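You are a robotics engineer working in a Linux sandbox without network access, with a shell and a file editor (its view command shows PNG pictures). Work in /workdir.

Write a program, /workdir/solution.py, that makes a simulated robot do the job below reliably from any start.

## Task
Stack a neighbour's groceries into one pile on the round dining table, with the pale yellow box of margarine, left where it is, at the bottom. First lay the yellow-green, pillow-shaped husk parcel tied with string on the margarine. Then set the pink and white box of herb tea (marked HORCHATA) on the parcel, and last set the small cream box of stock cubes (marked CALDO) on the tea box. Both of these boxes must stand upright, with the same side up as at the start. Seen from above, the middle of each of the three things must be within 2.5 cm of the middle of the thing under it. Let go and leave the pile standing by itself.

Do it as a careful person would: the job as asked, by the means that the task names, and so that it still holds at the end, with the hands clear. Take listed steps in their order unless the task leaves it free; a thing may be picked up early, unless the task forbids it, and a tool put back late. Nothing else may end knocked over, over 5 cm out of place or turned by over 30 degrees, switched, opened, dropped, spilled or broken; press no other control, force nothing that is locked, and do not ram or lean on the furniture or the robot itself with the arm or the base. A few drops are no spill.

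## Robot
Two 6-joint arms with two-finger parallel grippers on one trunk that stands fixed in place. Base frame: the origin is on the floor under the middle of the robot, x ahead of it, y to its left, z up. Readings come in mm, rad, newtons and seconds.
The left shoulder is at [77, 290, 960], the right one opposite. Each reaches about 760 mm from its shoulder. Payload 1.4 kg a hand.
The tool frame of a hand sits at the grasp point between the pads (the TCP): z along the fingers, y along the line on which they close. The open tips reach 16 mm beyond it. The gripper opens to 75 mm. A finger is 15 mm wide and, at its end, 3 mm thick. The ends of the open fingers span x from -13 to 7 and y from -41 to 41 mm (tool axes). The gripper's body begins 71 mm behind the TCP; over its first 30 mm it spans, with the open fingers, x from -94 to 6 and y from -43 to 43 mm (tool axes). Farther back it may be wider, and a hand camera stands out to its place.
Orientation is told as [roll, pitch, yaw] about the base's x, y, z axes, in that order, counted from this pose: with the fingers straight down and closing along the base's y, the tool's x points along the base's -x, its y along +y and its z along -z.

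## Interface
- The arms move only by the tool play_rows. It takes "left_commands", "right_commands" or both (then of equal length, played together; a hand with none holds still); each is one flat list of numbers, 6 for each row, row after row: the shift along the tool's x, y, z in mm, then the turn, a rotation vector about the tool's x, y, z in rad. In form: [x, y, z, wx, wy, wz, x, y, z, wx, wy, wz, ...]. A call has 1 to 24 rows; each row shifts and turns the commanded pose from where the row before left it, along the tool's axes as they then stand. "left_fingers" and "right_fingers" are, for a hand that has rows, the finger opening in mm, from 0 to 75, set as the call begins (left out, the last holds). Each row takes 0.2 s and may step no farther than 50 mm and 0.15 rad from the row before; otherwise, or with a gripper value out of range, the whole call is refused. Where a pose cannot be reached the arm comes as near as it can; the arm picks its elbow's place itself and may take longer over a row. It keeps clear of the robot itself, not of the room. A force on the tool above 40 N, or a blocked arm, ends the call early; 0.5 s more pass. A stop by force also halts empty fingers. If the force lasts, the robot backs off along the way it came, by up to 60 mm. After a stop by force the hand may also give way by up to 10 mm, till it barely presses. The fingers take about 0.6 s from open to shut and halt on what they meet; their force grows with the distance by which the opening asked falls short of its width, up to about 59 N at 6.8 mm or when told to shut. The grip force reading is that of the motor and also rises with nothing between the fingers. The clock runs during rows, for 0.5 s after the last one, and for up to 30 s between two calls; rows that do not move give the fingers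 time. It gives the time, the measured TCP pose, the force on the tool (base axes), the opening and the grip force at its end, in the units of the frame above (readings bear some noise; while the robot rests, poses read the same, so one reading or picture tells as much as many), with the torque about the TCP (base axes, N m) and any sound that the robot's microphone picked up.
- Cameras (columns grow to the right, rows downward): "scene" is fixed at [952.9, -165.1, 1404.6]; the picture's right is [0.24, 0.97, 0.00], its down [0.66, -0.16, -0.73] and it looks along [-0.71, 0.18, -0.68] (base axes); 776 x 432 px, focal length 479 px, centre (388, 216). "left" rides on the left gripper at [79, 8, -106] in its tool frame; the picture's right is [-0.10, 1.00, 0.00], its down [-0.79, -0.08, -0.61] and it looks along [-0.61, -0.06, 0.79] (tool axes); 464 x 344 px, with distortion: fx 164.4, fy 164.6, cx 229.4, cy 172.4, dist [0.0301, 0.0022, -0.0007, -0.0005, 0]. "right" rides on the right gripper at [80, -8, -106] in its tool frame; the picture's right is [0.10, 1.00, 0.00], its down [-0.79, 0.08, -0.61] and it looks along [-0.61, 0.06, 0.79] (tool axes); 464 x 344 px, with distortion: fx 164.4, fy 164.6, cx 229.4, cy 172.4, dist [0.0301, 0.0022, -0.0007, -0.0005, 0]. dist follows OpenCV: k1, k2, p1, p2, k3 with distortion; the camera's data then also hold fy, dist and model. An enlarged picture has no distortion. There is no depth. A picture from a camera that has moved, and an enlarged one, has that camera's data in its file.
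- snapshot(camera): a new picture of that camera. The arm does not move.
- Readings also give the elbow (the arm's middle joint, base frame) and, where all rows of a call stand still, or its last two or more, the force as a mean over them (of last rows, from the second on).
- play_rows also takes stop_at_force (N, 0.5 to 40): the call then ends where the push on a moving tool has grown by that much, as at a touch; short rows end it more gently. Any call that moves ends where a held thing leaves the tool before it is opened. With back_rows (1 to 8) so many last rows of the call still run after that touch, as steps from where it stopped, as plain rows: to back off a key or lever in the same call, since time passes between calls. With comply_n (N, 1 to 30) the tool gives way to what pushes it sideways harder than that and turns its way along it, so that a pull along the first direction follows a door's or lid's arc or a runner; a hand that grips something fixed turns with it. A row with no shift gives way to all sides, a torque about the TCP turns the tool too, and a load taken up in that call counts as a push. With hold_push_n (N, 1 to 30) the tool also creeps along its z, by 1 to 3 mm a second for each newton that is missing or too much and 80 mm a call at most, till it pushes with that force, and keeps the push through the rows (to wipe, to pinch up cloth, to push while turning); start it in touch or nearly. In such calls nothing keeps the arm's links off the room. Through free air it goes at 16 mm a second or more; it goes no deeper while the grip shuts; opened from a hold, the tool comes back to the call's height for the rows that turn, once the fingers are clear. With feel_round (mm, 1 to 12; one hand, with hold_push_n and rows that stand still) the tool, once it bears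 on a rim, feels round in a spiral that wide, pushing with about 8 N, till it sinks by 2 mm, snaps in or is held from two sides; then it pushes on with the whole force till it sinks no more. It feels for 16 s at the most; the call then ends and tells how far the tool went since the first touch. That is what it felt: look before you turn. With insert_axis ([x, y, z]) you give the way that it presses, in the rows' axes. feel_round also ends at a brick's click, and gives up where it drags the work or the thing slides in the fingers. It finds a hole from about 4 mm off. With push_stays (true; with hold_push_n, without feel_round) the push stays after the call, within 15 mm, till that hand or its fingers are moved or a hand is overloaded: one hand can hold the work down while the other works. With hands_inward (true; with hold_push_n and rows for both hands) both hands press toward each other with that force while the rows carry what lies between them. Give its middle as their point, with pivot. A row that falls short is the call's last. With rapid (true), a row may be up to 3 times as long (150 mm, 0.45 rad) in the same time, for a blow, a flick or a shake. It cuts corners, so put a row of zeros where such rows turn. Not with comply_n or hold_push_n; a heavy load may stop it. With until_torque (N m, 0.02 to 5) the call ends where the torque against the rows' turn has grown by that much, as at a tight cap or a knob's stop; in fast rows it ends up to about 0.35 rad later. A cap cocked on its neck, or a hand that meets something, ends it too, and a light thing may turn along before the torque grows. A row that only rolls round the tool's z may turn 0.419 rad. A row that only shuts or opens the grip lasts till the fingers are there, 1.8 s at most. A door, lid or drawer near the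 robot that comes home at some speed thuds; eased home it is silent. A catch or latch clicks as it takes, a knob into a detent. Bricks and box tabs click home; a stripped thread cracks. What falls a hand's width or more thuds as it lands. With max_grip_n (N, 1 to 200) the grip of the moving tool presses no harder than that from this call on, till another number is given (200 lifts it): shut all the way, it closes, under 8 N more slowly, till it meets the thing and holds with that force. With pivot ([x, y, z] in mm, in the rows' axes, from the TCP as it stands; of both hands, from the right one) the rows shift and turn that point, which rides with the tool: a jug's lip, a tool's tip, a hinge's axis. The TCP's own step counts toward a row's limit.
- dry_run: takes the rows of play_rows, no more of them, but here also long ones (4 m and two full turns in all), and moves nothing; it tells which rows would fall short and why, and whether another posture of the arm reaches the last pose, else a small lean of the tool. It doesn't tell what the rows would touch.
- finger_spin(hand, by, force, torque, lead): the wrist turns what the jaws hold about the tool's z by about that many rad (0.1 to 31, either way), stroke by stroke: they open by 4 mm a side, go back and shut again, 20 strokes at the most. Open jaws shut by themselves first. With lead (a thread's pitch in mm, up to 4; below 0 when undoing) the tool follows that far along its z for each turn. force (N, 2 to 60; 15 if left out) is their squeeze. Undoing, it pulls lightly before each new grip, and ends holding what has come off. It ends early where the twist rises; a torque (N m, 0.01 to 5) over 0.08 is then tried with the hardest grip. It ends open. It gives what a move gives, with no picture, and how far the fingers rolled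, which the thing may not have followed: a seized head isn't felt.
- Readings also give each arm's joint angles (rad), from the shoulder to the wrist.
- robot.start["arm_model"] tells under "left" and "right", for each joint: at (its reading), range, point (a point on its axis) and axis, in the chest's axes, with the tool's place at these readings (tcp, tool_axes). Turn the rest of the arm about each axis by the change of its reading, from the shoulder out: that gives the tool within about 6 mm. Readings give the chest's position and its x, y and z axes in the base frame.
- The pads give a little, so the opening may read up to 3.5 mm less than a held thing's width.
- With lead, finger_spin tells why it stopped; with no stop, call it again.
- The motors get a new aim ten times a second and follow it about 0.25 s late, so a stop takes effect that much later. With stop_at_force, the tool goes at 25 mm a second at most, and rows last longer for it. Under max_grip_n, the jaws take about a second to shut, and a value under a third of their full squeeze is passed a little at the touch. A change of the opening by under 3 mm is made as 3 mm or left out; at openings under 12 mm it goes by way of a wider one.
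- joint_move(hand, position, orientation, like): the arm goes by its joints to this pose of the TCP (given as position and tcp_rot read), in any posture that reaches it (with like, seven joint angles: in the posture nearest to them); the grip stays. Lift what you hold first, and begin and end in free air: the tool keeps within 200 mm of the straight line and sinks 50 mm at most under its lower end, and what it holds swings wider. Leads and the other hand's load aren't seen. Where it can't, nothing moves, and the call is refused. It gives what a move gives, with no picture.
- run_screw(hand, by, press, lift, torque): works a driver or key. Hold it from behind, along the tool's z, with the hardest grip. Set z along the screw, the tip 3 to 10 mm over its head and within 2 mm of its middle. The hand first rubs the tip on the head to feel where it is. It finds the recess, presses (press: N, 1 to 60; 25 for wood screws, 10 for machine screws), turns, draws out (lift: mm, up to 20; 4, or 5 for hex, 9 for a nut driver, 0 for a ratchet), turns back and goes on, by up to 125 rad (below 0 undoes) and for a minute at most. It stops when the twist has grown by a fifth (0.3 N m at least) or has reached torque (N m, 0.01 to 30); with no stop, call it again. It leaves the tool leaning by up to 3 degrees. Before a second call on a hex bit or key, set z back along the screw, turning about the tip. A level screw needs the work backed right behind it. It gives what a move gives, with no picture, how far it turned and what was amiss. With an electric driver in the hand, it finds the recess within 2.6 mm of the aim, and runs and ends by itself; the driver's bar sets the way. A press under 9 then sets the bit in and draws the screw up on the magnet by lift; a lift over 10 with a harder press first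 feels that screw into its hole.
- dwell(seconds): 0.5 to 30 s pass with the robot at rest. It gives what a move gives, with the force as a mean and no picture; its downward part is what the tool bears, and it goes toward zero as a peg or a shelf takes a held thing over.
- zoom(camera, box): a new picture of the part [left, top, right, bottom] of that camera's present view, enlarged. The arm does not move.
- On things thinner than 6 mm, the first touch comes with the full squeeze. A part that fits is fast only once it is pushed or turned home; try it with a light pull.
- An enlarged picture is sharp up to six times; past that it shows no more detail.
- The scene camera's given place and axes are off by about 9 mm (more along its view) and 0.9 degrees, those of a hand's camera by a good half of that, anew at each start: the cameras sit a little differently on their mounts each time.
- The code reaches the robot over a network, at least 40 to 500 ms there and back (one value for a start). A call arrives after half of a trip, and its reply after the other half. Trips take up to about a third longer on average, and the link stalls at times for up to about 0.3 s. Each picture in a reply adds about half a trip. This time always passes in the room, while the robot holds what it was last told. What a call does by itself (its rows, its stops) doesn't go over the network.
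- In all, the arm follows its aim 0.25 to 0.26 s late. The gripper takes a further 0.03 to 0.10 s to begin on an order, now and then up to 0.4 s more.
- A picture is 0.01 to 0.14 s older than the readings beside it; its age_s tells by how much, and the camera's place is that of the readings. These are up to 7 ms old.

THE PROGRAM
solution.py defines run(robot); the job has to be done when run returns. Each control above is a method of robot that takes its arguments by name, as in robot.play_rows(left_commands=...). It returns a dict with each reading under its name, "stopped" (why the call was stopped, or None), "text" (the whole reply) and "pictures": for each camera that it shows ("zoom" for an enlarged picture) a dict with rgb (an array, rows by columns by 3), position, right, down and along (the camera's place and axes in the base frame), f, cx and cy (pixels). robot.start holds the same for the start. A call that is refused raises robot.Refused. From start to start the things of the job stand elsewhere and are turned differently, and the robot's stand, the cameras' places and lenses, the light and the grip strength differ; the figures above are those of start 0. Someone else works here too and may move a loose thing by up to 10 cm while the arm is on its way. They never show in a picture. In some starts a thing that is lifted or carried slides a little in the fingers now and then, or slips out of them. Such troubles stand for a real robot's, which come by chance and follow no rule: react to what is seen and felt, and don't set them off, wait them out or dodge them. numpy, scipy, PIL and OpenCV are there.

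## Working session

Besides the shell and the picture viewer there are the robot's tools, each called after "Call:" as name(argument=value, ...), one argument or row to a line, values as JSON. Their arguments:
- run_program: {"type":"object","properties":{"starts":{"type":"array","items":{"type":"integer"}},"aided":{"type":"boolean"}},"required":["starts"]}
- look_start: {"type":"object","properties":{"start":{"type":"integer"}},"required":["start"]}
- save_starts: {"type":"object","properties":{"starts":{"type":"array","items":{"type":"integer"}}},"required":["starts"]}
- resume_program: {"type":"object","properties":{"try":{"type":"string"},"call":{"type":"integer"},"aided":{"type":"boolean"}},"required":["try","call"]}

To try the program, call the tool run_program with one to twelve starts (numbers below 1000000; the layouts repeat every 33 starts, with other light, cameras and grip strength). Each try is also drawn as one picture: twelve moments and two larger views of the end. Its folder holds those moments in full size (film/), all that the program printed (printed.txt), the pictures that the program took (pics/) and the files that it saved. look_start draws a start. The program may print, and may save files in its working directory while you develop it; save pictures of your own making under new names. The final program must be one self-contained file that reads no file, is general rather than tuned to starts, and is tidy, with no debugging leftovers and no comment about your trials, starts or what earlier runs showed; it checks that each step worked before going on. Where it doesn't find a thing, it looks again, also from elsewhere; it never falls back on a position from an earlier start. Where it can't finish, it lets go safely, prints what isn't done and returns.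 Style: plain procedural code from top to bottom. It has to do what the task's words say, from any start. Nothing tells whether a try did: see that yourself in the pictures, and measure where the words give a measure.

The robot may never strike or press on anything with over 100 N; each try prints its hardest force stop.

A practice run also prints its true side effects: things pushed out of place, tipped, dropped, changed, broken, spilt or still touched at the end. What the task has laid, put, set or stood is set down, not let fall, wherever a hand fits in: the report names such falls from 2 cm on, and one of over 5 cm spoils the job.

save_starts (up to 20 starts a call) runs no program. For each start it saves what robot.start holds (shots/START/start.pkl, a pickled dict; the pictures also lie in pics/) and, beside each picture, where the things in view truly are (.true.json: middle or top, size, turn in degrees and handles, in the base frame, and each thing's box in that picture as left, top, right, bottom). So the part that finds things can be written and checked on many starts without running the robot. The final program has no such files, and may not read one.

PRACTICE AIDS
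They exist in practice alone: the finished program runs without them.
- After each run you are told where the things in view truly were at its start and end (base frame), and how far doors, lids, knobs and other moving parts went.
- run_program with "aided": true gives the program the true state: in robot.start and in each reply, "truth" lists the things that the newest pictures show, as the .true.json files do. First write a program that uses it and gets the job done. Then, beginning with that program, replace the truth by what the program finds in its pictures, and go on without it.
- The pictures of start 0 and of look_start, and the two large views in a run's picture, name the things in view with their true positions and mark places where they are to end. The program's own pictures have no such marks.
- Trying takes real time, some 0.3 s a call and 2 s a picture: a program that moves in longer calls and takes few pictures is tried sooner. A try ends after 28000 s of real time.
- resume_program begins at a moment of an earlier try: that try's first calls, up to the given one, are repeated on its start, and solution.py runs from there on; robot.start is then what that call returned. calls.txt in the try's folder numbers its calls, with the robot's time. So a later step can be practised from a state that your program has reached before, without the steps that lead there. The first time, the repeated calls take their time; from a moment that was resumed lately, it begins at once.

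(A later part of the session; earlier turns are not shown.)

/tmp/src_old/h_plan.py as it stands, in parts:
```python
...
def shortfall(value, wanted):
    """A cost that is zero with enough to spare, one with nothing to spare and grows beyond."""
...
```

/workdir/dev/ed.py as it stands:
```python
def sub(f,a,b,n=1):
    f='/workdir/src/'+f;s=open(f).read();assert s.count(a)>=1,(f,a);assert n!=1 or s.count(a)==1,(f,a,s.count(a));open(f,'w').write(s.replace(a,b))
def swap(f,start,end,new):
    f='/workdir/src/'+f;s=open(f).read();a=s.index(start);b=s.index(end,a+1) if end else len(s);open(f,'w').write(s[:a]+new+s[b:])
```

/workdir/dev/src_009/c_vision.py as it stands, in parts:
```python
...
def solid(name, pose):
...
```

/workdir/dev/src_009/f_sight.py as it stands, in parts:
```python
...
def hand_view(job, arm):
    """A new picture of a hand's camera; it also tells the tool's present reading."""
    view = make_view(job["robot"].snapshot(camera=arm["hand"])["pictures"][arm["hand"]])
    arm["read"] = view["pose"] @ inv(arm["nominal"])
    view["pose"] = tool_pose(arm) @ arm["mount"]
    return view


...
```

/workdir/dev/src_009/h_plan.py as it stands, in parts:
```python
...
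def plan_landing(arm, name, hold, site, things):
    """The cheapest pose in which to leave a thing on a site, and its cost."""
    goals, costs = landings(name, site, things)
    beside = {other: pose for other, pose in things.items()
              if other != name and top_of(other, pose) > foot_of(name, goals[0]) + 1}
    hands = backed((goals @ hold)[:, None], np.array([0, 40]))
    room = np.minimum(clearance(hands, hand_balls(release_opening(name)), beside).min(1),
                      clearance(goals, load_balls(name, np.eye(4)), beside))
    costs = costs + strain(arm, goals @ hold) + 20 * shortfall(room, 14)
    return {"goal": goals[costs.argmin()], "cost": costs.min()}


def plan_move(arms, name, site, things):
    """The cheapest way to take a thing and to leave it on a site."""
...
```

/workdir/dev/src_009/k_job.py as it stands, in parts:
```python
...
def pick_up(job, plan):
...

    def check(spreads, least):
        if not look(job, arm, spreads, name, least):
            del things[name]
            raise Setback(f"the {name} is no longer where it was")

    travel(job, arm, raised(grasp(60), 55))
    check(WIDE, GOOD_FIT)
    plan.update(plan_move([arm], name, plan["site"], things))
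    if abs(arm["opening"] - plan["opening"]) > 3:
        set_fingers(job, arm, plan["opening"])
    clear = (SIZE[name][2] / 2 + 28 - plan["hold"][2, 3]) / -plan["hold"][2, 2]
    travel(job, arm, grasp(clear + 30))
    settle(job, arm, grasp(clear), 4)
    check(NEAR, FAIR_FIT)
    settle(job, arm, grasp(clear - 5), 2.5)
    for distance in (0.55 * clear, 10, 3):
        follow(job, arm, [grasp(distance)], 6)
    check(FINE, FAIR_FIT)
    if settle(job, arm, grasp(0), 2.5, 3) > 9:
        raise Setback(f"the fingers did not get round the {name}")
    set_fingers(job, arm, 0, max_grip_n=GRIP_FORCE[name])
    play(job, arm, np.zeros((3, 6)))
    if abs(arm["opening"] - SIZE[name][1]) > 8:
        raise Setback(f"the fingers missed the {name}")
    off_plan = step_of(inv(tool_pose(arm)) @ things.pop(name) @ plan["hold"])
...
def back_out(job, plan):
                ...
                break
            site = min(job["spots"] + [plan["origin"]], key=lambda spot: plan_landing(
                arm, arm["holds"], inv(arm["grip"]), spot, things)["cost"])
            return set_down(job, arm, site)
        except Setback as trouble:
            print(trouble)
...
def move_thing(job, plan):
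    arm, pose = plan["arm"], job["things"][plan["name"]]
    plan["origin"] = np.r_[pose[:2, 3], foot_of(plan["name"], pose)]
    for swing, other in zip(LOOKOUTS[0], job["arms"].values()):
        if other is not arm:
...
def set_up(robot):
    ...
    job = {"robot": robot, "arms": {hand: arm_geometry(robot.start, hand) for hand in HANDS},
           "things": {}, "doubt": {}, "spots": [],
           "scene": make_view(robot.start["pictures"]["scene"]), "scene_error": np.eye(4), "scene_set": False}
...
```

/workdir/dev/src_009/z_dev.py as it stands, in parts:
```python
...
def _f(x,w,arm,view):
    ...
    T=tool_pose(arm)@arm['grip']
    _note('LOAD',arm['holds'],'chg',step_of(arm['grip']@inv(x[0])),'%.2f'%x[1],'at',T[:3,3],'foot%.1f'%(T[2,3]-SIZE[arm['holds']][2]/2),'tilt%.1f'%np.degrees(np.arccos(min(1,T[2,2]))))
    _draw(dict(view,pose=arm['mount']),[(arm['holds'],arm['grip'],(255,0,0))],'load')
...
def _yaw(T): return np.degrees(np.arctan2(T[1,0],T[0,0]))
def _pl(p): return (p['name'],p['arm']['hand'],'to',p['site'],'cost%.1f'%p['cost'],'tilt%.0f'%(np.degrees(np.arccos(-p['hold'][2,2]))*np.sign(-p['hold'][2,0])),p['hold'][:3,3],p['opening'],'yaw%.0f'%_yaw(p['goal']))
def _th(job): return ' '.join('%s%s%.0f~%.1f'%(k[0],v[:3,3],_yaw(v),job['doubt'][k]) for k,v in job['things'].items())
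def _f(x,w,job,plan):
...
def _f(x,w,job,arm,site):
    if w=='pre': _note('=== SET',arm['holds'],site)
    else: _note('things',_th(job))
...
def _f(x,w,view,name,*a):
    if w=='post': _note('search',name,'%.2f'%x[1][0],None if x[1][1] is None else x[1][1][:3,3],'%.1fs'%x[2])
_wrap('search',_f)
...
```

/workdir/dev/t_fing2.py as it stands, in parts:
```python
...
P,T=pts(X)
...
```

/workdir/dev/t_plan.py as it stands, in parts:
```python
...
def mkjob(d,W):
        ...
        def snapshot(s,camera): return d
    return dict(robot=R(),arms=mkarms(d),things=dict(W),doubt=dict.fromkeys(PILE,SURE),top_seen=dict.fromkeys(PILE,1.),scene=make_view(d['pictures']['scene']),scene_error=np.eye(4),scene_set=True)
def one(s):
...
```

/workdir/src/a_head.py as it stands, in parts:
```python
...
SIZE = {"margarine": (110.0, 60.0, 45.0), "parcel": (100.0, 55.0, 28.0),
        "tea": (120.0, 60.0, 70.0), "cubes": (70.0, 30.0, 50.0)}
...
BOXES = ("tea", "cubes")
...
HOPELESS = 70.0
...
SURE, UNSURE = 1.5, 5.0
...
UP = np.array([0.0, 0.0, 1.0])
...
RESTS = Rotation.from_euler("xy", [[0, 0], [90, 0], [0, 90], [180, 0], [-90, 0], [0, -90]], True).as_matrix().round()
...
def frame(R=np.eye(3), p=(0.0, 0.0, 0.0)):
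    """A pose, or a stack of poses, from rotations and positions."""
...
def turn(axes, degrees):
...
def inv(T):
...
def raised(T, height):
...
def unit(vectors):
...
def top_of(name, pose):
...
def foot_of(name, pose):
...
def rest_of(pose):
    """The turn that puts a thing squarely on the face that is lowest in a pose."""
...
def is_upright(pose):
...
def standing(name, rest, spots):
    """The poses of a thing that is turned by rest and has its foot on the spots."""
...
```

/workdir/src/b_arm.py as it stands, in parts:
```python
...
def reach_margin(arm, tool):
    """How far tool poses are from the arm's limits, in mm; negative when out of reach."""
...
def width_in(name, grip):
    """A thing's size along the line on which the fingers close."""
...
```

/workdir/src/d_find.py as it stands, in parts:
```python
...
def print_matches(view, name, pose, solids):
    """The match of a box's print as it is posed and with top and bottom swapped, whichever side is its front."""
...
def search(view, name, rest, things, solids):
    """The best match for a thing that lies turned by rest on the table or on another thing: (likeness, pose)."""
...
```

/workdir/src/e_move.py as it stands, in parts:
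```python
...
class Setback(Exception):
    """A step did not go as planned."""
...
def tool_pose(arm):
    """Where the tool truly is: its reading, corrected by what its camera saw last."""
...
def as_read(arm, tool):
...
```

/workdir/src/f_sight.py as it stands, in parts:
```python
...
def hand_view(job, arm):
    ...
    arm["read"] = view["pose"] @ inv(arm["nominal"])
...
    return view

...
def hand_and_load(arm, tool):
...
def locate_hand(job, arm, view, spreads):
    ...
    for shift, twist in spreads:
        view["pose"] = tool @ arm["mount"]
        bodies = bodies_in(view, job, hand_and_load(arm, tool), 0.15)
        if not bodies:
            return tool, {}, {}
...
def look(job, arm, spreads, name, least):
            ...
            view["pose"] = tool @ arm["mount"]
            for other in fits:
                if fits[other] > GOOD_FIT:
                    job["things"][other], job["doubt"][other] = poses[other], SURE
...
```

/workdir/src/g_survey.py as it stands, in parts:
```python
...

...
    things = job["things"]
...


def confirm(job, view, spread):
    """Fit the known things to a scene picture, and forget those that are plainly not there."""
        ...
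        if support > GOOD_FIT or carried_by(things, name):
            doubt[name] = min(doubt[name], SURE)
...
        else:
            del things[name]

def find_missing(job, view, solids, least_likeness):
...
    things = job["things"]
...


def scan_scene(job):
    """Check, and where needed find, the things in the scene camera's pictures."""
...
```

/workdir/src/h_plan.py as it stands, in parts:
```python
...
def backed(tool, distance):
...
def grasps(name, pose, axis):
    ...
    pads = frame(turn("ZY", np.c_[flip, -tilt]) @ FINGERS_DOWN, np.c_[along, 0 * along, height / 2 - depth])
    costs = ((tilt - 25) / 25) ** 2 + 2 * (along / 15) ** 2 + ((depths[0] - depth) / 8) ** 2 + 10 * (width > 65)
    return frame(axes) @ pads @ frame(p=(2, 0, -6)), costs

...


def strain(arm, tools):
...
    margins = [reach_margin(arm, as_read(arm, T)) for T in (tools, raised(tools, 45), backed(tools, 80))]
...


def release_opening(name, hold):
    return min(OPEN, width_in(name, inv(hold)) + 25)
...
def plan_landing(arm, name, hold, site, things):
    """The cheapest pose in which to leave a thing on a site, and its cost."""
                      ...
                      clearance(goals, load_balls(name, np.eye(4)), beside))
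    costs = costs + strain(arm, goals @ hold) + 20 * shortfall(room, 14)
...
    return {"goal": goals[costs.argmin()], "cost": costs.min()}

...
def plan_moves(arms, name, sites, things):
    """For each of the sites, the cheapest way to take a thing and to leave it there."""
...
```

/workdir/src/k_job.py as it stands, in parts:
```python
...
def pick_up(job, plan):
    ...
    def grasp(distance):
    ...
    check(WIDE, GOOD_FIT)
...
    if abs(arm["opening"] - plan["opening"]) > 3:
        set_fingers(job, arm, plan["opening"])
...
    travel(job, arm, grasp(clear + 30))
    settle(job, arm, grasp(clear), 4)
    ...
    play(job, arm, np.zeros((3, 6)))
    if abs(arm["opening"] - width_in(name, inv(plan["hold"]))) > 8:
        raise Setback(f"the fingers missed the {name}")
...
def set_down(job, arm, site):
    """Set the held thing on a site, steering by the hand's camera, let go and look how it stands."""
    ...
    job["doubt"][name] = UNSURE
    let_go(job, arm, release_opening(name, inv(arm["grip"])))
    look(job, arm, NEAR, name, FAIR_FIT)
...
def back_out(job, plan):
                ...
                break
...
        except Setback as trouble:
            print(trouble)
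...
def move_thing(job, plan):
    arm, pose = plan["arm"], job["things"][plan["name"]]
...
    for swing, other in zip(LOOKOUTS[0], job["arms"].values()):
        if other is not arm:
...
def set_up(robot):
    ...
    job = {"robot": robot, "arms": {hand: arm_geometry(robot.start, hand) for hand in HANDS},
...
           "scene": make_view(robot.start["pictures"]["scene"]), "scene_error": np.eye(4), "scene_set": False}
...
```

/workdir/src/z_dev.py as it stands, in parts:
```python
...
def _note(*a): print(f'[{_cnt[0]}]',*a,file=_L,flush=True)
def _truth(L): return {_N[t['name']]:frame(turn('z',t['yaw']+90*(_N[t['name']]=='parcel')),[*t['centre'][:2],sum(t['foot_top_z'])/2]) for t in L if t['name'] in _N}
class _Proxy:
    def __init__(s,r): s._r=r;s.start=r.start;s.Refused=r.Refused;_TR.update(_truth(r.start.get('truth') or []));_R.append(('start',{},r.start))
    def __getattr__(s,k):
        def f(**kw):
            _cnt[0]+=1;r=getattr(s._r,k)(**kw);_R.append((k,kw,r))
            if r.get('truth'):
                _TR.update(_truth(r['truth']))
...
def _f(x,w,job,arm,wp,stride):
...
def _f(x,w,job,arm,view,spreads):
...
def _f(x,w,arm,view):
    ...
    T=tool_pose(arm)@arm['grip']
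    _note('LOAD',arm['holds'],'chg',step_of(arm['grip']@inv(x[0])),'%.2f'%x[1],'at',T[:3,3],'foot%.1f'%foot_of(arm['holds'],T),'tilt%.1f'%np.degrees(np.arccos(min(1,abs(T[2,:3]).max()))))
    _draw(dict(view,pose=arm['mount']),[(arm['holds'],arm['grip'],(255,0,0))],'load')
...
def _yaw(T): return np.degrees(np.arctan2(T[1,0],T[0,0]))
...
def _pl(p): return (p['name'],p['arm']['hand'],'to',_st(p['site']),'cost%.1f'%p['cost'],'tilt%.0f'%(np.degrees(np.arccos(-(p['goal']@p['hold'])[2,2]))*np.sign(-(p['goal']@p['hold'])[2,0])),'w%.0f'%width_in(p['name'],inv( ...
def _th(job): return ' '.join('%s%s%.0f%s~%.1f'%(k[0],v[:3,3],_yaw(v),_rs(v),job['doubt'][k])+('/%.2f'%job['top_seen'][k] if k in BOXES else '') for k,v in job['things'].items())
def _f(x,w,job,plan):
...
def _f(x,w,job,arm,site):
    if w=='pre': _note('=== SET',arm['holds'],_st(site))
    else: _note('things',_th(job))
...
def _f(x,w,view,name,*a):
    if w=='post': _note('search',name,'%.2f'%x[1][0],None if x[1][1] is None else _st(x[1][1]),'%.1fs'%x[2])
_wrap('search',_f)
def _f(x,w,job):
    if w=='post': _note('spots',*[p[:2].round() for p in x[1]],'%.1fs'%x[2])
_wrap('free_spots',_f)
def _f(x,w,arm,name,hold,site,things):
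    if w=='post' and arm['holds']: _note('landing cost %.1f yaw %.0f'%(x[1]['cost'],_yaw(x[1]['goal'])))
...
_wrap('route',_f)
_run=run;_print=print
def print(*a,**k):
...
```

```bash
cd /workdir/dev && python - <<'E'
from ed import *
f='h_plan.py'
swap(f,'def strain(','def release_opening(','''def next_turns(pose):
    """The holds, in a fallen box's frame, from which it can be given its next quarter turn."""
    up = rest_of(pose)[2]
    tops = [UP] if up[0] else np.array([[1, 0, 0], [-1, 0, 0]])
    return frame([np.column_stack([unit(top - up), np.cross(top, up), -unit(top + up)]) for top in tops])


def strain(arm, tools):
    """The cost of working at tool poses near an arm's limits, or with the hand lying nearly flat."""
    margins = [reach_margin(arm, as_read(arm, T)) for T in (tools, raised(tools, 45), backed(tools, 80))]
    return 20 * shortfall(np.min(margins, 0), 25) + 30 * shortfall(-tools[..., 2, 2], 0.65)


''')
sub(f,'''    costs = costs + strain(arm, goals @ hold) + 20 * shortfall(room, 14)
''','''    costs = costs + strain(arm, goals @ hold) + 20 * shortfall(room, 14)
    if not is_upright(goals[0]):
        costs += np.minimum(strain(arm, goals[:, None] @ next_turns(goals[0])).min(1), 12)
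''')
f='g_survey.py'
swap(f,'def find_missing(','def scan_scene(','''def find_missing(job, view, solids, least_likeness):
    """Search a picture for the things whose place isn't known; the two boxes may have fallen over."""
    things = job["things"]
    for name in [name for name in ("parcel", "margarine", "tea", "cubes") if name not in things]:
        cover, best = solids + [solid(other, pose) for other, pose in things.items()], least_likeness
        for rest in RESTS[:3 if name in BOXES else 1]:
            if best < 0.85:
                likeness, pose = search(view, name, rest, things, cover)
                if likeness > least_likeness and name in BOXES:
                    likeness += 0.25 * max(print_matches(view, name, pose, cover)) - 0.08 * (not is_upright(pose))
                if likeness > best:
                    best, found = likeness, pose
        if best > least_likeness:
            things[name], job["doubt"][name], job["top_seen"][name] = found, UNSURE, 0.15 * is_upright(found)


''')
sub(f,'''def confirm(job''','''def read_print(job, view, name, solids):
    """Add what a view shows to the evidence for which side of a box is its top, and swap it if need be."""
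    things = job["things"]
    if name in BOXES:
        cover = solids + [solid(other, pose) for other, pose in things.items() if other != name]
        evidence = job["top_seen"][name] - np.diff(print_matches(view, name, things[name], cover))[0]
        job["top_seen"][name] = abs(evidence)
        if evidence < 0:
            things[name] = things[name] @ frame(RESTS[3])


def confirm(job''')
sub(f,'''            doubt[name] = min(doubt[name], SURE)
''','''            doubt[name] = min(doubt[name], SURE)
            read_print(job, view, name, solids)
''')
f='f_sight.py'
sub(f,'''    view["pose"] = tool_pose(arm) @ arm["mount"]
    return view''','''    view["pose"], arm["view"] = tool_pose(arm) @ arm["mount"], view
    return view''')
sub(f,'''            for other in fits:
''','''            view["pose"] = tool @ arm["mount"]
            for other in fits:
''')
f='k_job.py'
sub(f,'''    plan.update(plan_move([arm], name, plan["site"], things))
''','''    read_print(job, arm["view"], name, hand_and_load(arm, tool_pose(arm)))
    plan.update(plan_moves([arm], name, [plan["site"]], things)[0])
    if plan["cost"] > HOPELESS:
        raise Setback(f"the {name} can't be taken as planned")
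''')
sub(f,'''    clear = (SIZE[name][2] / 2 + 28 - plan["hold"][2, 3]) / -plan["hold"][2, 2]
''','''    clear = (top_of(name, things[name]) + 28 - grasp(0)[2, 3]) / max(0.5, -grasp(0)[2, 2])
''')
sub(f,'''arm["opening"] - SIZE[name][1]) > 8''','''arm["opening"] - width_in(name, inv(plan["hold"]))) > 8''')
sub(f,'release_opening(name))','release_opening(name, inv(arm["grip"])))')
sub(f,'''            site = min(job["spots"] + [plan["origin"]], key=lambda spot: plan_landing(
                arm, arm["holds"], inv(arm["grip"]), spot, things)["cost"])
            return set_down(job, arm, site)
''','''            sites = [standing(plan["name"], rest_of(plan["origin"]), spot) for spot in job["spots"]] + [plan["origin"]]
            costs = [plan_landing(arm, plan["name"], inv(arm["grip"]), site, things)["cost"] for site in sites]
            return set_down(job, arm, sites[np.argmin(costs)])
''')
sub(f,'''    plan["origin"] = np.r_[pose[:2, 3], foot_of(plan["name"], pose)]
''','''    plan["origin"] = standing(plan["name"], rest_of(pose), [*pose[:2, 3], foot_of(plan["name"], pose)])
''')
sub(f,'"things": {}, "doubt": {}, "spots": [],','"things": {}, "doubt": {}, "top_seen": {}, "spots": [],')
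f='z_dev.py'
sub(f,"'to',p['site'],","'to',_st(p['site']),")
sub(f,"def _pl(p)","def _rs(T): return ['','Y+','X-','DN','Y-','X+'][int(np.argmax([r[2]@T[2,:3] for r in RESTS]))]+('' if abs(T[2,:3]).max()>.98 else 'L%.0f'%np.degrees(np.arccos(abs(T[2,:3]).max())))\ndef _st(s): return s if isinstance(s,str) else '%s%s'%(s[:3,3].round(),_rs(s))\ndef _pl(p)")
sub(f,"'tilt%.0f'%(np.degrees(np.arccos(-p['hold'][2,2]))*np.sign(-p['hold'][2,0]))","'tilt%.0f'%(np.degrees(np.arccos(-(p['goal']@p['hold'])[2,2]))*np.sign(-(p['goal']@p['hold'])[2,0])),'w%.0f'%width_in(p['name'],inv(p['hold']))")
sub(f,"'%s%s%.0f~%.1f'%(k[0],v[:3,3],_yaw(v),job['doubt'][k])","'%s%s%.0f%s~%.1f'%(k[0],v[:3,3],_yaw(v),_rs(v),job['doubt'][k])+('/%.2f'%job['top_seen'][k] if k in BOXES else '')")
sub(f,"_note('=== SET',arm['holds'],site)","_note('=== SET',arm['holds'],_st(site))")
sub(f,"None if x[1][1] is None else x[1][1][:3,3]","None if x[1][1] is None else _st(x[1][1])")
sub(f,"'foot%.1f'%(T[2,3]-SIZE[arm['holds']][2]/2),'tilt%.1f'%np.degrees(np.arccos(min(1,T[2,2])))","'foot%.1f'%foot_of(arm['holds'],T),'tilt%.1f'%np.degrees(np.arccos(min(1,abs(T[2,:3]).max())))")
E
sed -i "s/doubt=dict.fromkeys(PILE,SURE),/doubt=dict.fromkeys(PILE,SURE),top_seen=dict.fromkeys(PILE,1.),/; s/p\['site'\]\[:2\].round()/p['site'][:2,3].round()/" t_plan.py
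OMP_NUM_THREADS=1 timeout 570 python t_right.py 0 40
```

```text
 0 tea   y+ gap20     | l w70 t40>-50 x+ c20      | l w60 t40>-50 up c0       26s
 1 cubes y- gap6      | l w70 t-35>55 up c29      5s
 2 tea   x+ gap20     | l w60 t15>15 x+ c0        | l w60 t40>-50 up c0       28s
 3 cubes y+ gap20     | l w50 t40>-50 x- c0       | l w30 t45>-45 up c1       25s
 4 tea   dn gap20     | r w60 t25>-65 x- c18      | l w60 t45>-45 up c4       23s
 5 cubes y- gap20     | l w50 t-35>55 x- c17      | r w30 t35>-55 up c7       22s
 6 tea   x+ gap20     | l w60 t20>20 x+ c0        | l w60 t40>-50 up c0       26s
 8 cubes y- gap6      | l w70 t45>-45 dn c22      | l w30 t45>-45 x- c3       | r w30 t45>-45 up c1       34s
 9 tea   y+ gap11     | l w70 t40>-50 x- c23      | l w60 t40>-50 up c0       21s
10 cubes dn gap20     | l w30 t50>-40 x- c3       | l w30 t40>-50 up c1       22s
11 tea   x+ gap15     | r w60 t40>-50 up c0       11s
12 cubes y- gap20     | r w50 t40>-50 x- c5       | r w30 t45>-45 up c1       14s
13 tea   y+ gap4      | l w70 t40>-50 x+ c20      | l w60 t40>-50 up c0       25s
14 cubes x+ gap20     | l w30 t45>-45 up c1       14s
15 tea   y- gap20     | l w70 t-30>60 x- c28      | l w60 t45>-45 up c1       16s
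16 cubes y- gap20     | l w70 t-35>55 up c29      8s
17 tea   y- gap20     | l w70 t40>-50 x+ c20      | l w60 t40>-50 up c0       19s
18 cubes y- gap20     | l w70 t45>-45 up c20      8s
19 tea   x- gap20     | l w60 t20>20 x- c0        | l w60 t40>-50 up c0       24s
20 cubes dn gap20     | r w30 t50>-40 x- c22      | l w30 t55>-35 up c3       22s
21 tea   y+ gap20     | r w70 t40>-50 x+ c20      | r w60 t40>-50 up c0       27s
22 cubes y- gap20     | r w50 t40>-50 x+ c2       | l w30 t45>-45 up c1       21s
23 tea   y- gap13     | l w70 t20>-70 x+ c32      | l w60 t40>-50 up c0       21s
24 cubes x+ gap20     | l w50 t25>25 x+ c0        | l w30 t40>-50 up c1       23s
25 tea   x- gap9      | r w60 t40>-50 up c0       12s
26 cubes y- gap20     | l w50 t40>-50 x- c0       | l w30 t45>-45 up c1       18s
27 tea   y+ gap4      | r w70 t20>-70 x+ c35      | r w60 t40>-50 up c0       5s
28 cubes y- gap20     | l w70 t35>-55 up c30      4s
29 tea   x+ gap20     | l w60 t15>15 x+ c0        | l w60 t40>-50 up c0       22s
30 cubes dn gap20     | l w30 t-35>55 x+ c23      | l w50 t25>25 x+ c0        | l w30 t45>-45 up c1       34s
31 tea   y- gap5      | r w70 t45>-45 x+ c24      | l w60 t40>-50 up c0       25s
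32 cubes y+ gap20     | l w70 t45>-45 up c20      10s
 0 tea   y- gap9      | l w70 t40>-50 x- c20      | l w60 t40>-50 up c0       23s
 1 cubes y+ gap20     | l w70 t45>-45 up c20      7s
 2 tea   y+ gap20     | l w70 t30>-60 x+ c23      | l w60 t40>-50 up c0       16s
 3 cubes y+ gap20     | l w50 t10>10 y+ c0        | l w50 t40>-50 x+ c0       | l w30 t45>-45 up c1       32s
 4 tea   y+ gap6      | r w70 t40>-50 x+ c20      | r w60 t40>-50 up c0       25s
 5 cubes x+ gap8      | r w50 t45>45 x+ c1        | r w30 t45>-45 up c1       18s
 6 tea   dn gap14     | l w60 t50>-40 x+ c12      | l w60 t40>-50 up c0       15s
 8 cubes y+ gap20     | l w50 t40>-50 x+ c0       | l w30 t40>-50 up c1       19s
```

```bash
cd /workdir/dev && OMP_NUM_THREADS=1 timeout 570 python t_plan.py
```

```text
 0 n10 | cub[477. 222.] l c15.8 t25 [0. 5.] o39| par r c0.1 t30 [0. 2.] o75          | tea l c0.1 t30 [0. 5.] o75          | cub l c0.3 t35 [ 0. -3.] o58        36s
 1 n10 | par r c0.0 t25 [0. 2.] o75          | tea r c0.1 t25 [0. 5.] o75          | cub l c0.6 t35 [ 0. -3.] o58        18s
 2 n10 | cub[366.  -6.] l c1.1 t25 [10. -3.] o58| par r c0.3 t35 [0. 2.] o75          | tea l c2.7 t55 [0. 5.] o75          | cub r c0.6 t40 [ 0. -3.] o58        38s
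 3 n10 | par r c0.2 t30 [0. 2.] o75          | tea l c0.1 t30 [0. 5.] o75          | cub l c0.3 t35 [ 0. -3.] o58        19s
 4 n10 | par r c0.4 t40 [0. 2.] o75          | tea l c0.2 t30 [0. 5.] o75          | cub l c0.3 t30 [ 0. -3.] o58        19s
 5 n10 | par r c0.0 t25 [0. 2.] o75          | tea r c0.1 t25 [0. 5.] o75          | cub l c0.5 t40 [ 0. -3.] o58        22s
 6 n10 | par r c0.1 t30 [0. 2.] o75          | tea l c0.6 t35 [0. 5.] o75          | cub l c0.5 t40 [ 0. -3.] o58        19s
 8 n10 | par r c0.0 t25 [0. 2.] o75          | tea r c0.1 t25 [0. 5.] o75          | cub r c0.3 t35 [ 0. -3.] o58        21s
 9 n10 | par r c0.2 t30 [0. 2.] o75          | tea l c0.2 t30 [0. 5.] o75          | cub l c0.4 t35 [ 0. -3.] o58        23s
10 n10 | par r c0.0 t25 [0. 2.] o75          | tea r c0.1 t25 [0. 5.] o75          | cub l c0.2 t25 [ 0. -3.] o58        18s
11 n10 | par r c0.2 t35 [0. 2.] o75          | tea r c0.1 t25 [0. 5.] o75          | cub l c0.7 t40 [ 0. -3.] o58        19s
12 n10 | cub[ 607. -122.] r c19.5 t30 [-0. -3.] o75| par r c0.0 t25 [0. 2.] o75          | tea l c0.1 t25 [0. 5.] o75          | cub r c3.1 t50 [0. 5.] o58          35s
13 n10 | par r c0.1 t30 [0. 2.] o75          | tea r c0.2 t30 [0. 5.] o75          | cub l c0.9 t45 [ 0. -3.] o58        16s
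14 n10 | par r c0.0 t30 [0. 2.] o75          | tea r c0.6 t40 [0. 5.] o75          | cub l c1.2 t45 [ 0. -3.] o58        20s
15 n10 | cub[376. 236.] l c0.5 t35 [ 0. -3.] o50| par r c0.0 t25 [0. 2.] o75          | tea r c0.1 t25 [0. 5.] o75          | cub l c0.2 t25 [ 0. -3.] o58        41s
16 n10 | par r c0.0 t25 [0. 2.] o75          | tea l c0.1 t30 [0. 5.] o75          | cub l c0.3 t30 [ 0. -3.] o58        20s
17 n9 | par r c0.0 t25 [0. 2.] o75          | tea l c0.8 t45 [0. 5.] o75          | cub l c1.8 t45 [-10.  -3.] o58      18s
18 n10 | par r c0.2 t30 [0. 2.] o75          | tea r c3.3 t25 [ 0. 13.] o74        | cub l c0.3 t35 [ 0. -3.] o58        18s
19 n10 | par r c0.0 t25 [0. 2.] o75          | tea l c0.2 t30 [0. 5.] o75          | cub l c0.3 t30 [ 0. -3.] o58        23s
20 n8 | par r c0.0 t30 [0. 2.] o75          | tea l c1.5 t35 [ 0. 13.] o75        | cub l c0.5 t40 [ 0. -3.] o58        16s
21 n10 | par r c0.2 t35 [0. 2.] o75          | tea l c1.4 t50 [0. 5.] o75          | cub l c5.9 t50 [-10.  -3.] o58      19s
22 n10 | cub[419. 250.] l c0.2 t25 [ 0. -3.] o58| par r c0.0 t25 [0. 2.] o75          | tea l c0.1 t25 [0. 5.] o75          | cub l c0.2 t25 [ 0. -3.] o58        33s
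23 n10 | par r c0.3 t15 [0. 2.] o75          | tea l c0.2 t20 [0. 5.] o75          | cub l c0.2 t30 [ 0. -3.] o58        21s
24 n10 | par r c0.0 t25 [0. 2.] o75          | tea l c1.1 t25 [ 0. 13.] o75        | cub l c0.2 t30 [ 0. -3.] o58        15s
25 n10 | cub[438. -49.] l c0.2 t20 [ 0. -3.] o58| par r c26.5 t50 [-30.   2.] o75     | tea l c1.4 t50 [0. 5.] o75          | cub r c0.9 t40 [ 0. -3.] o58        50s
26 n10 | par r c0.0 t25 [0. 2.] o75          | tea l c0.2 t25 [0. 5.] o75          | cub l c0.5 t40 [ 0. -3.] o58        19s
27 n3 | cub[ 364. -447.] r c0.2 t25 [ 0. -3.] o58| par r c21.4 t0 [0. 2.] o64          | tea r c0.1 t25 [0. 5.] o75          | cub r c0.2 t25 [ 0. -3.] o58        47s
28 n10 | par r c0.0 t25 [0. 2.] o75          | tea l c3.4 t20 [-18.   5.] o75      | cub l c0.2 t30 [ 0. -3.] o58        17s
29 n10 | cub[355. -41.] l c0.2 t25 [ 0. -3.] o58| par r c0.0 t25 [0. 2.] o75          | tea l c0.2 t15 [0. 5.] o75          | cub l c0.2 t25 [ 0. -3.] o58        42s
30 n10 | par r c0.0 t25 [0. 2.] o75          | tea l c0.1 t25 [0. 5.] o75          | cub l c0.2 t25 [ 0. -3.] o58        20s
31 n10 | par r c0.0 t30 [0. 2.] o75          | tea l c0.4 t30 [0. 5.] o75          | cub l c0.3 t35 [ 0. -3.] o58        21s
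32 n10 | par r c0.0 t25 [0. 2.] o75          | tea l c1.3 t25 [ 0. 13.] o75        | cub l c0.3 t35 [ 0. -3.] o58        18s
```

```bash
cd /workdir/dev && python - <<'E'
from ed import *
sub('h_plan.py','10 * (width > 65)','18 * (width > 65)')
f='z_dev.py'
sub(f,'''            _cnt[0]+=1;r=getattr(s._r,k)(**kw);_R.append((k,kw,r))
''','''            _cnt[0]+=1;r=_drop(s._r,kw) if k=='play_rows' else getattr(s._r,k)(**kw);_R.append((k,kw,r))
''')
sub(f,'class _Proxy:','''import os as _os
_S=int(_os.getcwd().split('start')[-1].split('_')[0]) if 'start' in _os.getcwd() else 0
_rng=np.random.default_rng(_S);_FORCE=True
_D={'name':_rng.choice(['cubes']*5+['tea']*5+['parcel']*2),'at':_rng.uniform(90,380)} if _FORCE else {}
def _drop(robot,kw):
    h='left' if 'left_commands' in kw else 'right';arm=_J['job']['arms'][h] if _J else None
    if not(_D and arm and arm['holds']==_D['name']): return robot.play_rows(**kw)
    rows=np.reshape(kw[h+'_commands'],(-1,6));cum=np.cumsum(np.linalg.norm(rows[:,:3],axis=1))
    if cum[-1]<_D['at']: _D['at']-=cum[-1];return robot.play_rows(**kw)
    k=max(1,int(np.searchsorted(cum,_D['at'])));_D.clear();w=arm['opening']
    robot.play_rows(**{h+'_commands':rows[:k].ravel().tolist()})
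    r=robot.play_rows(**{h+'_commands':rows[k:k+3].ravel().tolist() or [0]*6,h+'_fingers':min(75,w+7)})
    _note('FORCED DROP at',r[h+'_position']);_cnt[0]+=2
    return robot.play_rows(**{h+'_commands':[0]*24,h+'_fingers':0})
class _Proxy:''')
sub(f,"_run=run;","def _f(x,w,job):\n    _J['job']=job\n_wrap('survey',_f)\n_run=run;")
E
cd .. && ./build.sh && python - <<'E'
import numpy as np
for s in range(33,90):
    r=np.random.default_rng(s);print(s,r.choice(['cubes']*5+['tea']*5+['parcel']*2),int(r.uniform(90,380)),end=' | ')
E
```

```text
1396 solution.py
33 parcel 254 | 34 cubes 342 | 35 cubes 222 | 36 cubes 205 | 37 cubes 281 | 38 cubes 162 | 39 parcel 246 | 40 tea 291 | 41 tea 312 | 42 cubes 217 | 43 tea 102 | 44 tea 164 | 45 parcel 243 | 46 tea 112 | 47 cubes 308 | 48 cubes 262 | 49 cubes 262 | 50 tea 331 | 51 cubes 179 | 52 parcel 256 | 53 tea 298 | 54 cubes 240 | 55 parcel 342 | 56 cubes 94 | 57 cubes 225 | 58 tea 345 | 59 tea 329 | 60 cubes 97 | 61 tea 313 | 62 tea 306 | 63 tea 377 | 64 tea 241 | 65 cubes 240 | 66 parcel 290 | 67 tea 126 | 68 tea 336 | 69 cubes 242 | 70 tea 299 | 71 parcel 242 | 72 parcel 91 | 73 tea 177 | 74 cubes 241 | 75 tea 134 | 76 tea 375 | 77 cubes 249 | 78 tea 355 | 79 cubes 110 | 80 parcel 95 | 81 cubes 151 | 82 tea 337 | 83 tea 102 | 84 tea 351 | 85 tea 226 | 86 parcel 140 | 87 tea 317 | 88 tea 293 | 89 parcel 313 | 
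```

Call:
run_program(
  starts=[34,35,36,37,38,39,41,42,44,50,53,64],
  aided=true,
)

```text
start 34: the program ran to its end; ended at 603 s after 257 calls; force stops 0; side effects: none; picture: runs/010_start34/film.png
truly, at the start (base frame, mm): humita in its husk middle [569.0, -189.0, 774.0], turned -45.0 degrees; box of margarine middle [447.0, -69.0, 782.0], turned -140.0 degrees; box of herb tea middle [271.0, 130.0, 795.0], turned -45.0 degrees; box of stock cubes middle [406.0, 43.0, 785.0], turned -45.0 degrees; hardboard table mat middle [679.0, 216.0, 762.0], turned -7.0 degrees; tin of tuna middle [730.0, -13.0, 855.0], turned -53.0 degrees
truly, at the end (base frame, mm): humita in its husk middle [448.0, -70.0, 819.0], turned -50.0 degrees; box of margarine middle [447.0, -69.0, 782.0], turned -140.0 degrees; box of herb tea middle [445.0, -68.0, 868.0], turned -1.0 degrees; box of stock cubes middle [445.0, -65.0, 928.0], turned 159.0 degrees
the tea is no longer where it was
the cubes slipped out of the fingers
the cubes slipped out of the fingers
the cubes slipped out of the fingers
The pile stands.

start 35: the program ran to its end; ended at 338 s after 153 calls; force stops 0; side effects: none; picture: runs/010_start35/film.png
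truly, at the start (base frame, mm): humita in its husk middle [576.0, -218.0, 774.0], turned -45.0 degrees; box of margarine middle [589.0, -91.0, 782.0], turned -50.0 degrees; box of herb tea middle [363.0, 148.0, 795.0], turned -45.0 degrees; box of stock cubes middle [532.0, 17.0, 785.0], turned -45.0 degrees
truly, at the end (base frame, mm): humita in its husk middle [587.0, -92.0, 819.0], turned -100.0 degrees; box of margarine middle [589.0, -91.0, 782.0], turned -50.0 degrees; box of herb tea middle [586.0, -92.0, 868.0], turned -20.0 degrees; box of stock cubes middle [583.0, -92.0, 928.0], turned 179.0 degrees
the cubes slipped out of the fingers
The pile stands.

start 36: the program ran to its end; ended at 332 s after 154 calls; force stops 0; side effects: none; picture: runs/010_start36/film.png
truly, at the start (base frame, mm): humita in its husk middle [558.0, -109.0, 774.0], turned -45.0 degrees; box of margarine middle [520.0, 19.0, 782.0], turned -35.0 degrees; box of herb tea middle [334.0, 217.0, 795.0], turned -45.0 degrees; box of stock cubes middle [457.0, 146.0, 785.0], turned -45.0 degrees
truly, at the end (base frame, mm): humita in its husk middle [522.0, 20.0, 819.0], turned -75.0 degrees; box of margarine middle [520.0, 18.0, 782.0], turned -35.0 degrees; box of herb tea middle [522.0, 17.0, 868.0], turned -15.0 degrees; box of stock cubes middle [521.0, 17.0, 928.0], turned -15.0 degrees
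the cubes slipped out of the fingers
The pile stands.

start 37: the program ran to its end; ended at 1313 s after 317 calls; force stops 0; side effects: stock cubes tipped; stock cubes on the floor; stock cubes was dropped, not set down; picture: runs/010_start37/film.png
truly, at the start (base frame, mm): humita in its husk middle [620.0, -56.0, 774.0], turned -45.0 degrees; box of margarine middle [497.0, 32.0, 782.0], turned 48.0 degrees; box of herb tea middle [300.0, 195.0, 795.0], turned -45.0 degrees; box of stock cubes middle [421.0, 178.0, 785.0], turned -45.0 degrees
truly, at the end (base frame, mm): 
the cubes slipped out of the fingers
not found: tea
not found: parcel
the cubes did not come to rest
the cubes did not come to rest
the cubes did not come to rest
the cubes did not come to rest
not found: parcel, tea, cubes
not found: parcel, tea, cubes
Not done: setting the parcel on the margarine.
Not done: setting the tea on the parcel.
Not done: setting the cubes on the tea.

start 38: the program ran to its end; ended at 429 s after 177 calls; force stops 0; side effects: none; picture: runs/010_start38/film.png
truly, at the start (base frame, mm): humita in its husk middle [598.0, -296.0, 774.0], turned -45.0 degrees; box of margarine middle [501.0, -73.0, 782.0], turned 128.0 degrees; box of herb tea middle [331.0, 99.0, 795.0], turned -45.0 degrees; box of stock cubes middle [415.0, -3.0, 785.0], turned -45.0 degrees
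truly, at the end (base frame, mm): humita in its husk middle [501.0, -72.0, 819.0], turned -122.0 degrees; box of margarine middle [501.0, -73.0, 782.0], turned 128.0 degrees; box of herb tea middle [501.0, -74.0, 868.0], turned -32.0 degrees; box of stock cubes middle [500.0, -73.0, 928.0], turned -11.0 degrees
the tea is no longer where it was
the cubes slipped out of the fingers
The pile stands.

start 39: the program ran to its end; ended at 385 s after 157 calls; force stops 0; side effects: none; picture: runs/010_start39/film.png
truly, at the start (base frame, mm): humita in its husk middle [600.0, -183.0, 774.0], turned -45.0 degrees; box of margarine middle [539.0, -3.0, 782.0], turned -114.0 degrees; box of herb tea middle [314.0, 246.0, 795.0], turned -45.0 degrees; box of stock cubes middle [477.0, 116.0, 785.0], turned -45.0 degrees
truly, at the end (base frame, mm): humita in its husk middle [543.0, 1.0, 819.0], turned -54.0 degrees; box of margarine middle [538.0, -1.0, 782.0], turned -114.0 degrees; box of herb tea middle [544.0, -2.0, 868.0], turned 4.0 degrees; box of stock cubes middle [544.0, -4.0, 928.0], turned -26.0 degrees
the parcel slipped out of the fingers
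The pile stands.

start 41: the program ran to its end; ended at 582 s after 228 calls; force stops 0; side effects: none; picture: runs/010_start41/film.png
truly, at the start (base frame, mm): humita in its husk middle [537.0, -246.0, 774.0], turned -45.0 degrees; box of margarine middle [488.0, -89.0, 782.0], turned 27.0 degrees; box of herb tea middle [284.0, 83.0, 795.0], turned -45.0 degrees; box of stock cubes middle [434.0, -6.0, 785.0], turned -45.0 degrees
truly, at the end (base frame, mm): humita in its husk middle [487.0, -88.0, 819.0], turned -63.0 degrees; box of margarine middle [488.0, -89.0, 782.0], turned 27.0 degrees; box of herb tea middle [489.0, -88.0, 868.0], turned -153.0 degrees; box of stock cubes middle [488.0, -86.0, 928.0], turned 27.0 degrees
the tea slipped out of the fingers
The pile stands.

start 42: the program ran to its end; ended at 433 s after 168 calls; force stops 0; side effects: none; picture: runs/010_start42/film.png
truly, at the start (base frame, mm): humita in its husk middle [461.0, -122.0, 774.0], turned -45.0 degrees; box of margarine middle [504.0, 12.0, 782.0], turned -71.0 degrees; box of herb tea middle [337.0, 213.0, 795.0], turned -45.0 degrees; box of stock cubes middle [421.0, 95.0, 785.0], turned -45.0 degrees
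truly, at the end (base frame, mm): humita in its husk middle [505.0, 11.0, 819.0], turned -20.0 degrees; box of margarine middle [504.0, 12.0, 782.0], turned -71.0 degrees; box of herb tea middle [505.0, 13.0, 868.0], turned -80.0 degrees; box of stock cubes middle [501.0, 13.0, 928.0], turned -81.0 degrees
the cubes slipped out of the fingers
The pile stands.

start 44: the program ran to its end; ended at 348 s after 164 calls; force stops 0; side effects: none; picture: runs/010_start44/film.png
truly, at the start (base frame, mm): humita in its husk middle [636.0, -159.0, 774.0], turned -45.0 degrees; box of margarine middle [515.0, -21.0, 782.0], turned 48.0 degrees; box of herb tea middle [322.0, 122.0, 795.0], turned -45.0 degrees; box of stock cubes middle [459.0, 56.0, 785.0], turned -45.0 degrees
truly, at the end (base frame, mm): humita in its husk middle [518.0, -20.0, 819.0], turned -43.0 degrees; box of margarine middle [515.0, -21.0, 782.0], turned 48.0 degrees; box of herb tea middle [519.0, -21.0, 868.0], turned -133.0 degrees; box of stock cubes middle [518.0, -24.0, 928.0], turned -3.0 degrees
the tea slipped out of the fingers
The pile stands.

start 50: the program ran to its end; ended at 365 s after 156 calls; force stops 0; side effects: none; picture: runs/010_start50/film.png
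truly, at the start (base frame, mm): humita in its husk middle [329.0, -185.0, 774.0], turned -90.0 degrees; box of margarine middle [507.0, -120.0, 782.0], turned -72.0 degrees; box of herb tea middle [517.0, 231.0, 795.0], turned -90.0 degrees; box of stock cubes middle [542.0, 6.0, 785.0], turned -90.0 degrees; tin of tuna middle [707.0, -275.0, 855.0], turned -98.0 degrees
truly, at the end (base frame, mm): humita in its husk middle [510.0, -123.0, 819.0], turned 0.0 degrees; box of margarine middle [506.0, -122.0, 782.0], turned -70.0 degrees; box of herb tea middle [510.0, -131.0, 868.0], turned -121.0 degrees; box of stock cubes middle [512.0, -133.0, 928.0], turned -40.0 degrees; far glass door middle [169.0, -771.0, 1193.0], turned to 0.0 degrees (shut 0.0, open 95.0)
truly, parts that move: far glass door turns from 0 (shut) to 95 (open) degrees: 0 at the start, 0 to 0 on the way, 0 at the end
the tea slipped out of the fingers
The pile stands.

start 53: the program ran to its end; ended at 561 s after 289 calls; force stops 0; side effects: none; picture: runs/010_start53/film.png
truly, at the start (base frame, mm): humita in its husk middle [622.0, -221.0, 774.0], turned -45.0 degrees; box of margarine middle [516.0, -47.0, 782.0], turned 80.0 degrees; box of herb tea middle [281.0, 251.0, 795.0], turned -45.0 degrees; box of stock cubes middle [421.0, 15.0, 785.0], turned -45.0 degrees; hardboard table mat middle [715.0, 251.0, 762.0], turned -7.0 degrees
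truly, at the end (base frame, mm): humita in its husk middle [520.0, -50.0, 819.0], turned -11.0 degrees; box of margarine middle [516.0, -47.0, 782.0], turned 80.0 degrees; box of herb tea middle [281.0, 251.0, 795.0], turned -45.0 degrees; box of stock cubes middle [421.0, 15.0, 785.0], turned -45.0 degrees
the fingers did not get round the tea
the fingers did not get round the tea
the fingers did not get round the tea
the fingers did not get round the tea
the fingers did not get round the tea
the fingers did not get round the tea
the fingers did not get round the tea
the fingers did not get round the tea
the fingers did not get round the tea
the fingers did not get round the tea
the fingers did not get round the tea
the fingers did not get round the tea
the fingers did not get round the tea
Not done: setting the tea on the parcel.
Not done: setting the cubes on the tea.

start 64: the program ran to its end; ended at 669 s after 274 calls; force stops 0; side effects: none; picture: runs/010_start64/film.png
truly, at the start (base frame, mm): humita in its husk middle [443.0, -87.0, 774.0], turned -45.0 degrees; box of margarine middle [518.0, 31.0, 782.0], turned -124.0 degrees; box of herb tea middle [297.0, 238.0, 795.0], turned -45.0 degrees; box of stock cubes middle [443.0, 172.0, 785.0], turned -45.0 degrees
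truly, at the end (base frame, mm): humita in its husk middle [520.0, 32.0, 819.0], turned -53.0 degrees; box of margarine middle [518.0, 31.0, 782.0], turned -124.0 degrees; box of herb tea middle [520.0, 33.0, 868.0], turned 37.0 degrees; box of stock cubes middle [519.0, 32.0, 928.0], turned 7.0 degrees
the parcel slipped out of the fingers
the tea slipped out of the fingers
the cubes slipped out of the fingers
The pile stands.
```

```bash
cd /workdir; cut -c1-220 runs/010_start53/dev.txt | awk '/=== PICK tea/{f=1} f' | grep -v truth | head -48
```

```text
[43] === PICK tea left to parcel cost0.6 tilt35 w60 [ 5.1 -0.   8.8] 75.0 yaw129
[43] route n14 room 163..62..62 margin 49 top 999 endlift 0 0.2s
[44] follow l d [  10.9 -169.1  -91.3] err [0.4 1.1 2.1] [ 0.1 -0.3  0.2] z910.0 F [1.0, 1.6, 1.2] w75.0 m80
[45] FIX l 14 chg [11.2 15.5  5.5] [ 1.7 -4.1 -0.7] shift [11.2 15.5  5.5] [ 1.7 -4.1 -0.7] m0.54 t0.96 c0.69 p0.76 1.6s
[45] route n3 room 65..37..37 margin 62 top 915 endlift 0 0.0s
[46] follow l d [-24.5  -2.3 -32.8] err [ 1.  -1.1  0.3] [ 0.2  0.2 -0.4] z882.9 F [0.3, -1.2, 1.3] w75.0 m63
[47] follow l d [ 11.1 -11.2 -24.9] err [ 1.5 -0.4  2. ] [-0.6 -0.4 -0.3] z860.0 F [0.2, 0.8, 1.9] w75.0 m53
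[48] FIX l 4 chg [ 0.1 -0.6 -1. ] [-0.1 -0.1 -0.1] shift [11.3 15.   4.5] [ 1.5 -4.2 -0.8] m0.64 t0.92 c0.58 p0.78 0.3s
[49] follow l d [ 1.9 -1.4 -4.9] err [ 0.7 -0.4 -0.1] [-0.2 -0.1  0. ] z853.8 F [0.0, 1.2, 1.7] w75.0 m52
[50] follow l d [  9.3  -9.8 -20.2] err [ 0.8  0.1 -0.5] [-0.  -0.1 -0.1] z833.1 F [-0.2, 0.4, 2.7] w75.0 m46
[51]    extra {'left hand out of reach, approached as far as the arm can': "row 5 (row 5: the arm would meet the robot's body; short by 3.0 mm and 0.0 rad)"}
[51] follow l d [  9.8 -10.9 -21.1] err [-3.5  3.5  7. ] [-0.1 -0.1 -0.1] z819.0 F [0.6, 1.3, 1.1] w75.0 m43
[52]    extra {'left hand out of reach, approached as far as the arm can': "row 2 (row 2: the arm would meet the robot's body; short by 4.0 mm and 0.0 rad)"}
[52] follow l d [  6.4  -6.3 -12.7] err [-6.4  6.3 12.7] [-0.1 -0.1 -0.1] z819.0 F [-0.5, 1.5, 1.7] w75.0 m43
[53] FIX l 2 chg [-0.  -1.2  0.6] [-0.2 -0.1 -0. ] shift [11.3 13.8  5.1] [ 1.3 -4.3 -0.8] m0.67 t0.88 c0.55 p0.59 0.3s
[54]    extra {'left hand out of reach, approached as far as the arm can': "row 1 (row 1: the arm would meet the robot's body; short by 3.0 mm and 0.0 rad)"}
[54] follow l d [  8.9  -6.3 -15.9] err [-7.7  5.8 15.7] [-0.3 -0.   0.1] z819.5 F [0.0, 2.1, 2.1] w75.0 m43
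[55]    extra {'left hand out of reach, approached as far as the arm can': "row 2 (row 2: the arm would meet the robot's body; short by 6.0 mm and 0.0 rad)"}
[55] follow l d [  7.7  -5.8 -15.7] err [-7.8  5.8 15.7] [-0.3 -0.   0.1] z819.5 F [1.2, 1.5, 1.9] w75.0 m43
[56]    extra {'left hand out of reach, approached as far as the arm can': "row 1 (row 1: the arm would meet the robot's body; short by 3.0 mm and 0.0 rad)"}
[56] follow l d [  7.8  -5.8 -15.7] err [-7.8  5.7 15.6] [-0.3 -0.   0.1] z819.4 F [-0.7, 1.2, 2.1] w75.0 m43
[56] PRINT the fingers did not get round the tea
[57]    rows left {} w 75.0 F 0.0 
[58]    rows left {'left_fingers': 75.0} w 75.0 F 0.2 
[59] follow l d [-38.2  39.3  77.6] err [-3.3 -1.  -4.6] [0.5 1.3 0.6] z892.4 F [-0.5, -1.5, -2.2] w75.0 m68
[59] route n12 room 46..46..163 margin 41 top 1000 endlift 0 0.2s
[60] follow l d [ 13.9 148.8 107.6] err [ 0.6 -1.1  2. ] [-0.1 -0.9 -0.6] z1002.0 F [0.4, -0.9, -1.2] w75.0 m42
[61] SCENE m[524.9 -37.4 782.5]79~1.5 t[290.7 263.5 795. ]135~1.5/1.88 c[429.9  24.9 785. ]135~1.5/1.49 p[528.9 -40.3 819. ]79~1.5 0.7s
[62] spots [312.  72.] [402. 162.] [417. 312.] [372. 357.] [432. 372.] [327. 402.] [387. 417.] [807.  -3.] [447. 432.] [342. 462.] 3.7s
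[62] === PICK tea left to parcel cost1.7 tilt35 w60 [ 5.1 -0.   8.8] 75.0 yaw139
[62] route n14 room 165..62..62 margin 42 top 1002 endlift 0 0.3s
[63] follow l d [  10.8 -168.2  -94.1] err [2.  3.6 3.5] [0.2 0.4 0.9] z911.4 F [0.9, 1.3, 0.8] w75.0 m81
[64] FIX l 14 chg [ 0.4  0.6 -0.8] [0.1 0.1 0.1] shift [11.7 14.4  4.3] [ 1.4 -4.1 -0.7] m0.56 t0.94 c0.60 p0.82 1.3s
[64] route n3 room 64..37..37 margin 63 top 910 endlift 0 0.0s
[65] follow l d [-15.4  10.2 -27.8] err [ 2.5 -1.3  0.1] [ 0.3 -0.5 -0.3] z882.6 F [0.5, -1.0, 0.7] w75.0 m63
[66] follow l d [  9.6 -11.  -24.6] err [ 0.7 -1.3 -0.4] [-0.5 -0.2 -0.3] z857.6 F [0.1, 1.5, 3.3] w75.0 m53
[67] FIX l 4 chg [ 0.  -0.1 -0. ] [ 0.1 -0.  -0.1] shift [11.8 14.3  4.3] [ 1.5 -4.2 -0.8] m0.59 t0.91 c0.56 p0.78 0.3s
[68] follow l d [ 3.  -1.  -3.8] err [ 1.3 -0.1 -0.3] [-0.5 -0.2 -0.4] z853.6 F [-1.0, 1.3, 1.9] w75.0 m52
[69] follow l d [  8.7 -10.  -20. ] err [0.3 1.1 0.2] [ 0.1  0.2 -0. ] z833.8 F [0.2, 0.9, 1.1] w75.0 m46
[70]    extra {'left hand out of reach, approached as far as the arm can': "row 6 (row 6: the arm would meet the robot's body; short by 4.0 mm and 0.0 rad)"}
[70] follow l d [ 10.3 -11.9 -21.9] err [-2.8  2.5  6.6] [ 0.   0.2 -0.1] z818.5 F [0.4, 1.3, 2.0] w75.0 m43
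[71]    extra {'left hand out of reach, approached as far as the arm can': "row 2 (row 2: the arm would meet the robot's body; short by 3.0 mm and 0.0 rad)"}
[71] follow l d [  5.6  -5.3 -12.3] err [-5.7  5.3 12.3] [ 0.   0.2 -0.1] z818.5 F [1.2, 0.3, 1.9] w75.0 m43
[72] FIX l 2 chg [-0.2 -1.1  0.9] [-0.2 -0.1 -0. ] shift [11.6 13.2  5.2] [ 1.2 -4.3 -0.8] m0.57 t0.87 c0.50 p0.65 0.3s
[73]    extra {'left hand out of reach, approached as far as the arm can': "row 1 (row 1: the arm would meet the robot's body; short by 3.0 mm and 0.0 rad)"}
[73] follow l d [  8.7  -5.6 -15.7] err [-7.2  4.9 15.5] [-0.2  0.1  0.1] z819.3 F [0.8, 1.3, 2.3] w75.0 m43
[74]    extra {'left hand out of reach, approached as far as the arm can': "row 1 (row 1: the arm would meet the robot's body; short by 3.0 mm and 0.0 rad)"}
[74] follow l d [  7.2  -4.9 -15.5] err [-7.3  4.9 15.5] [-0.2  0.1  0.1] z819.3 F [0.1, 0.8, 2.1] w75.0 m43
```

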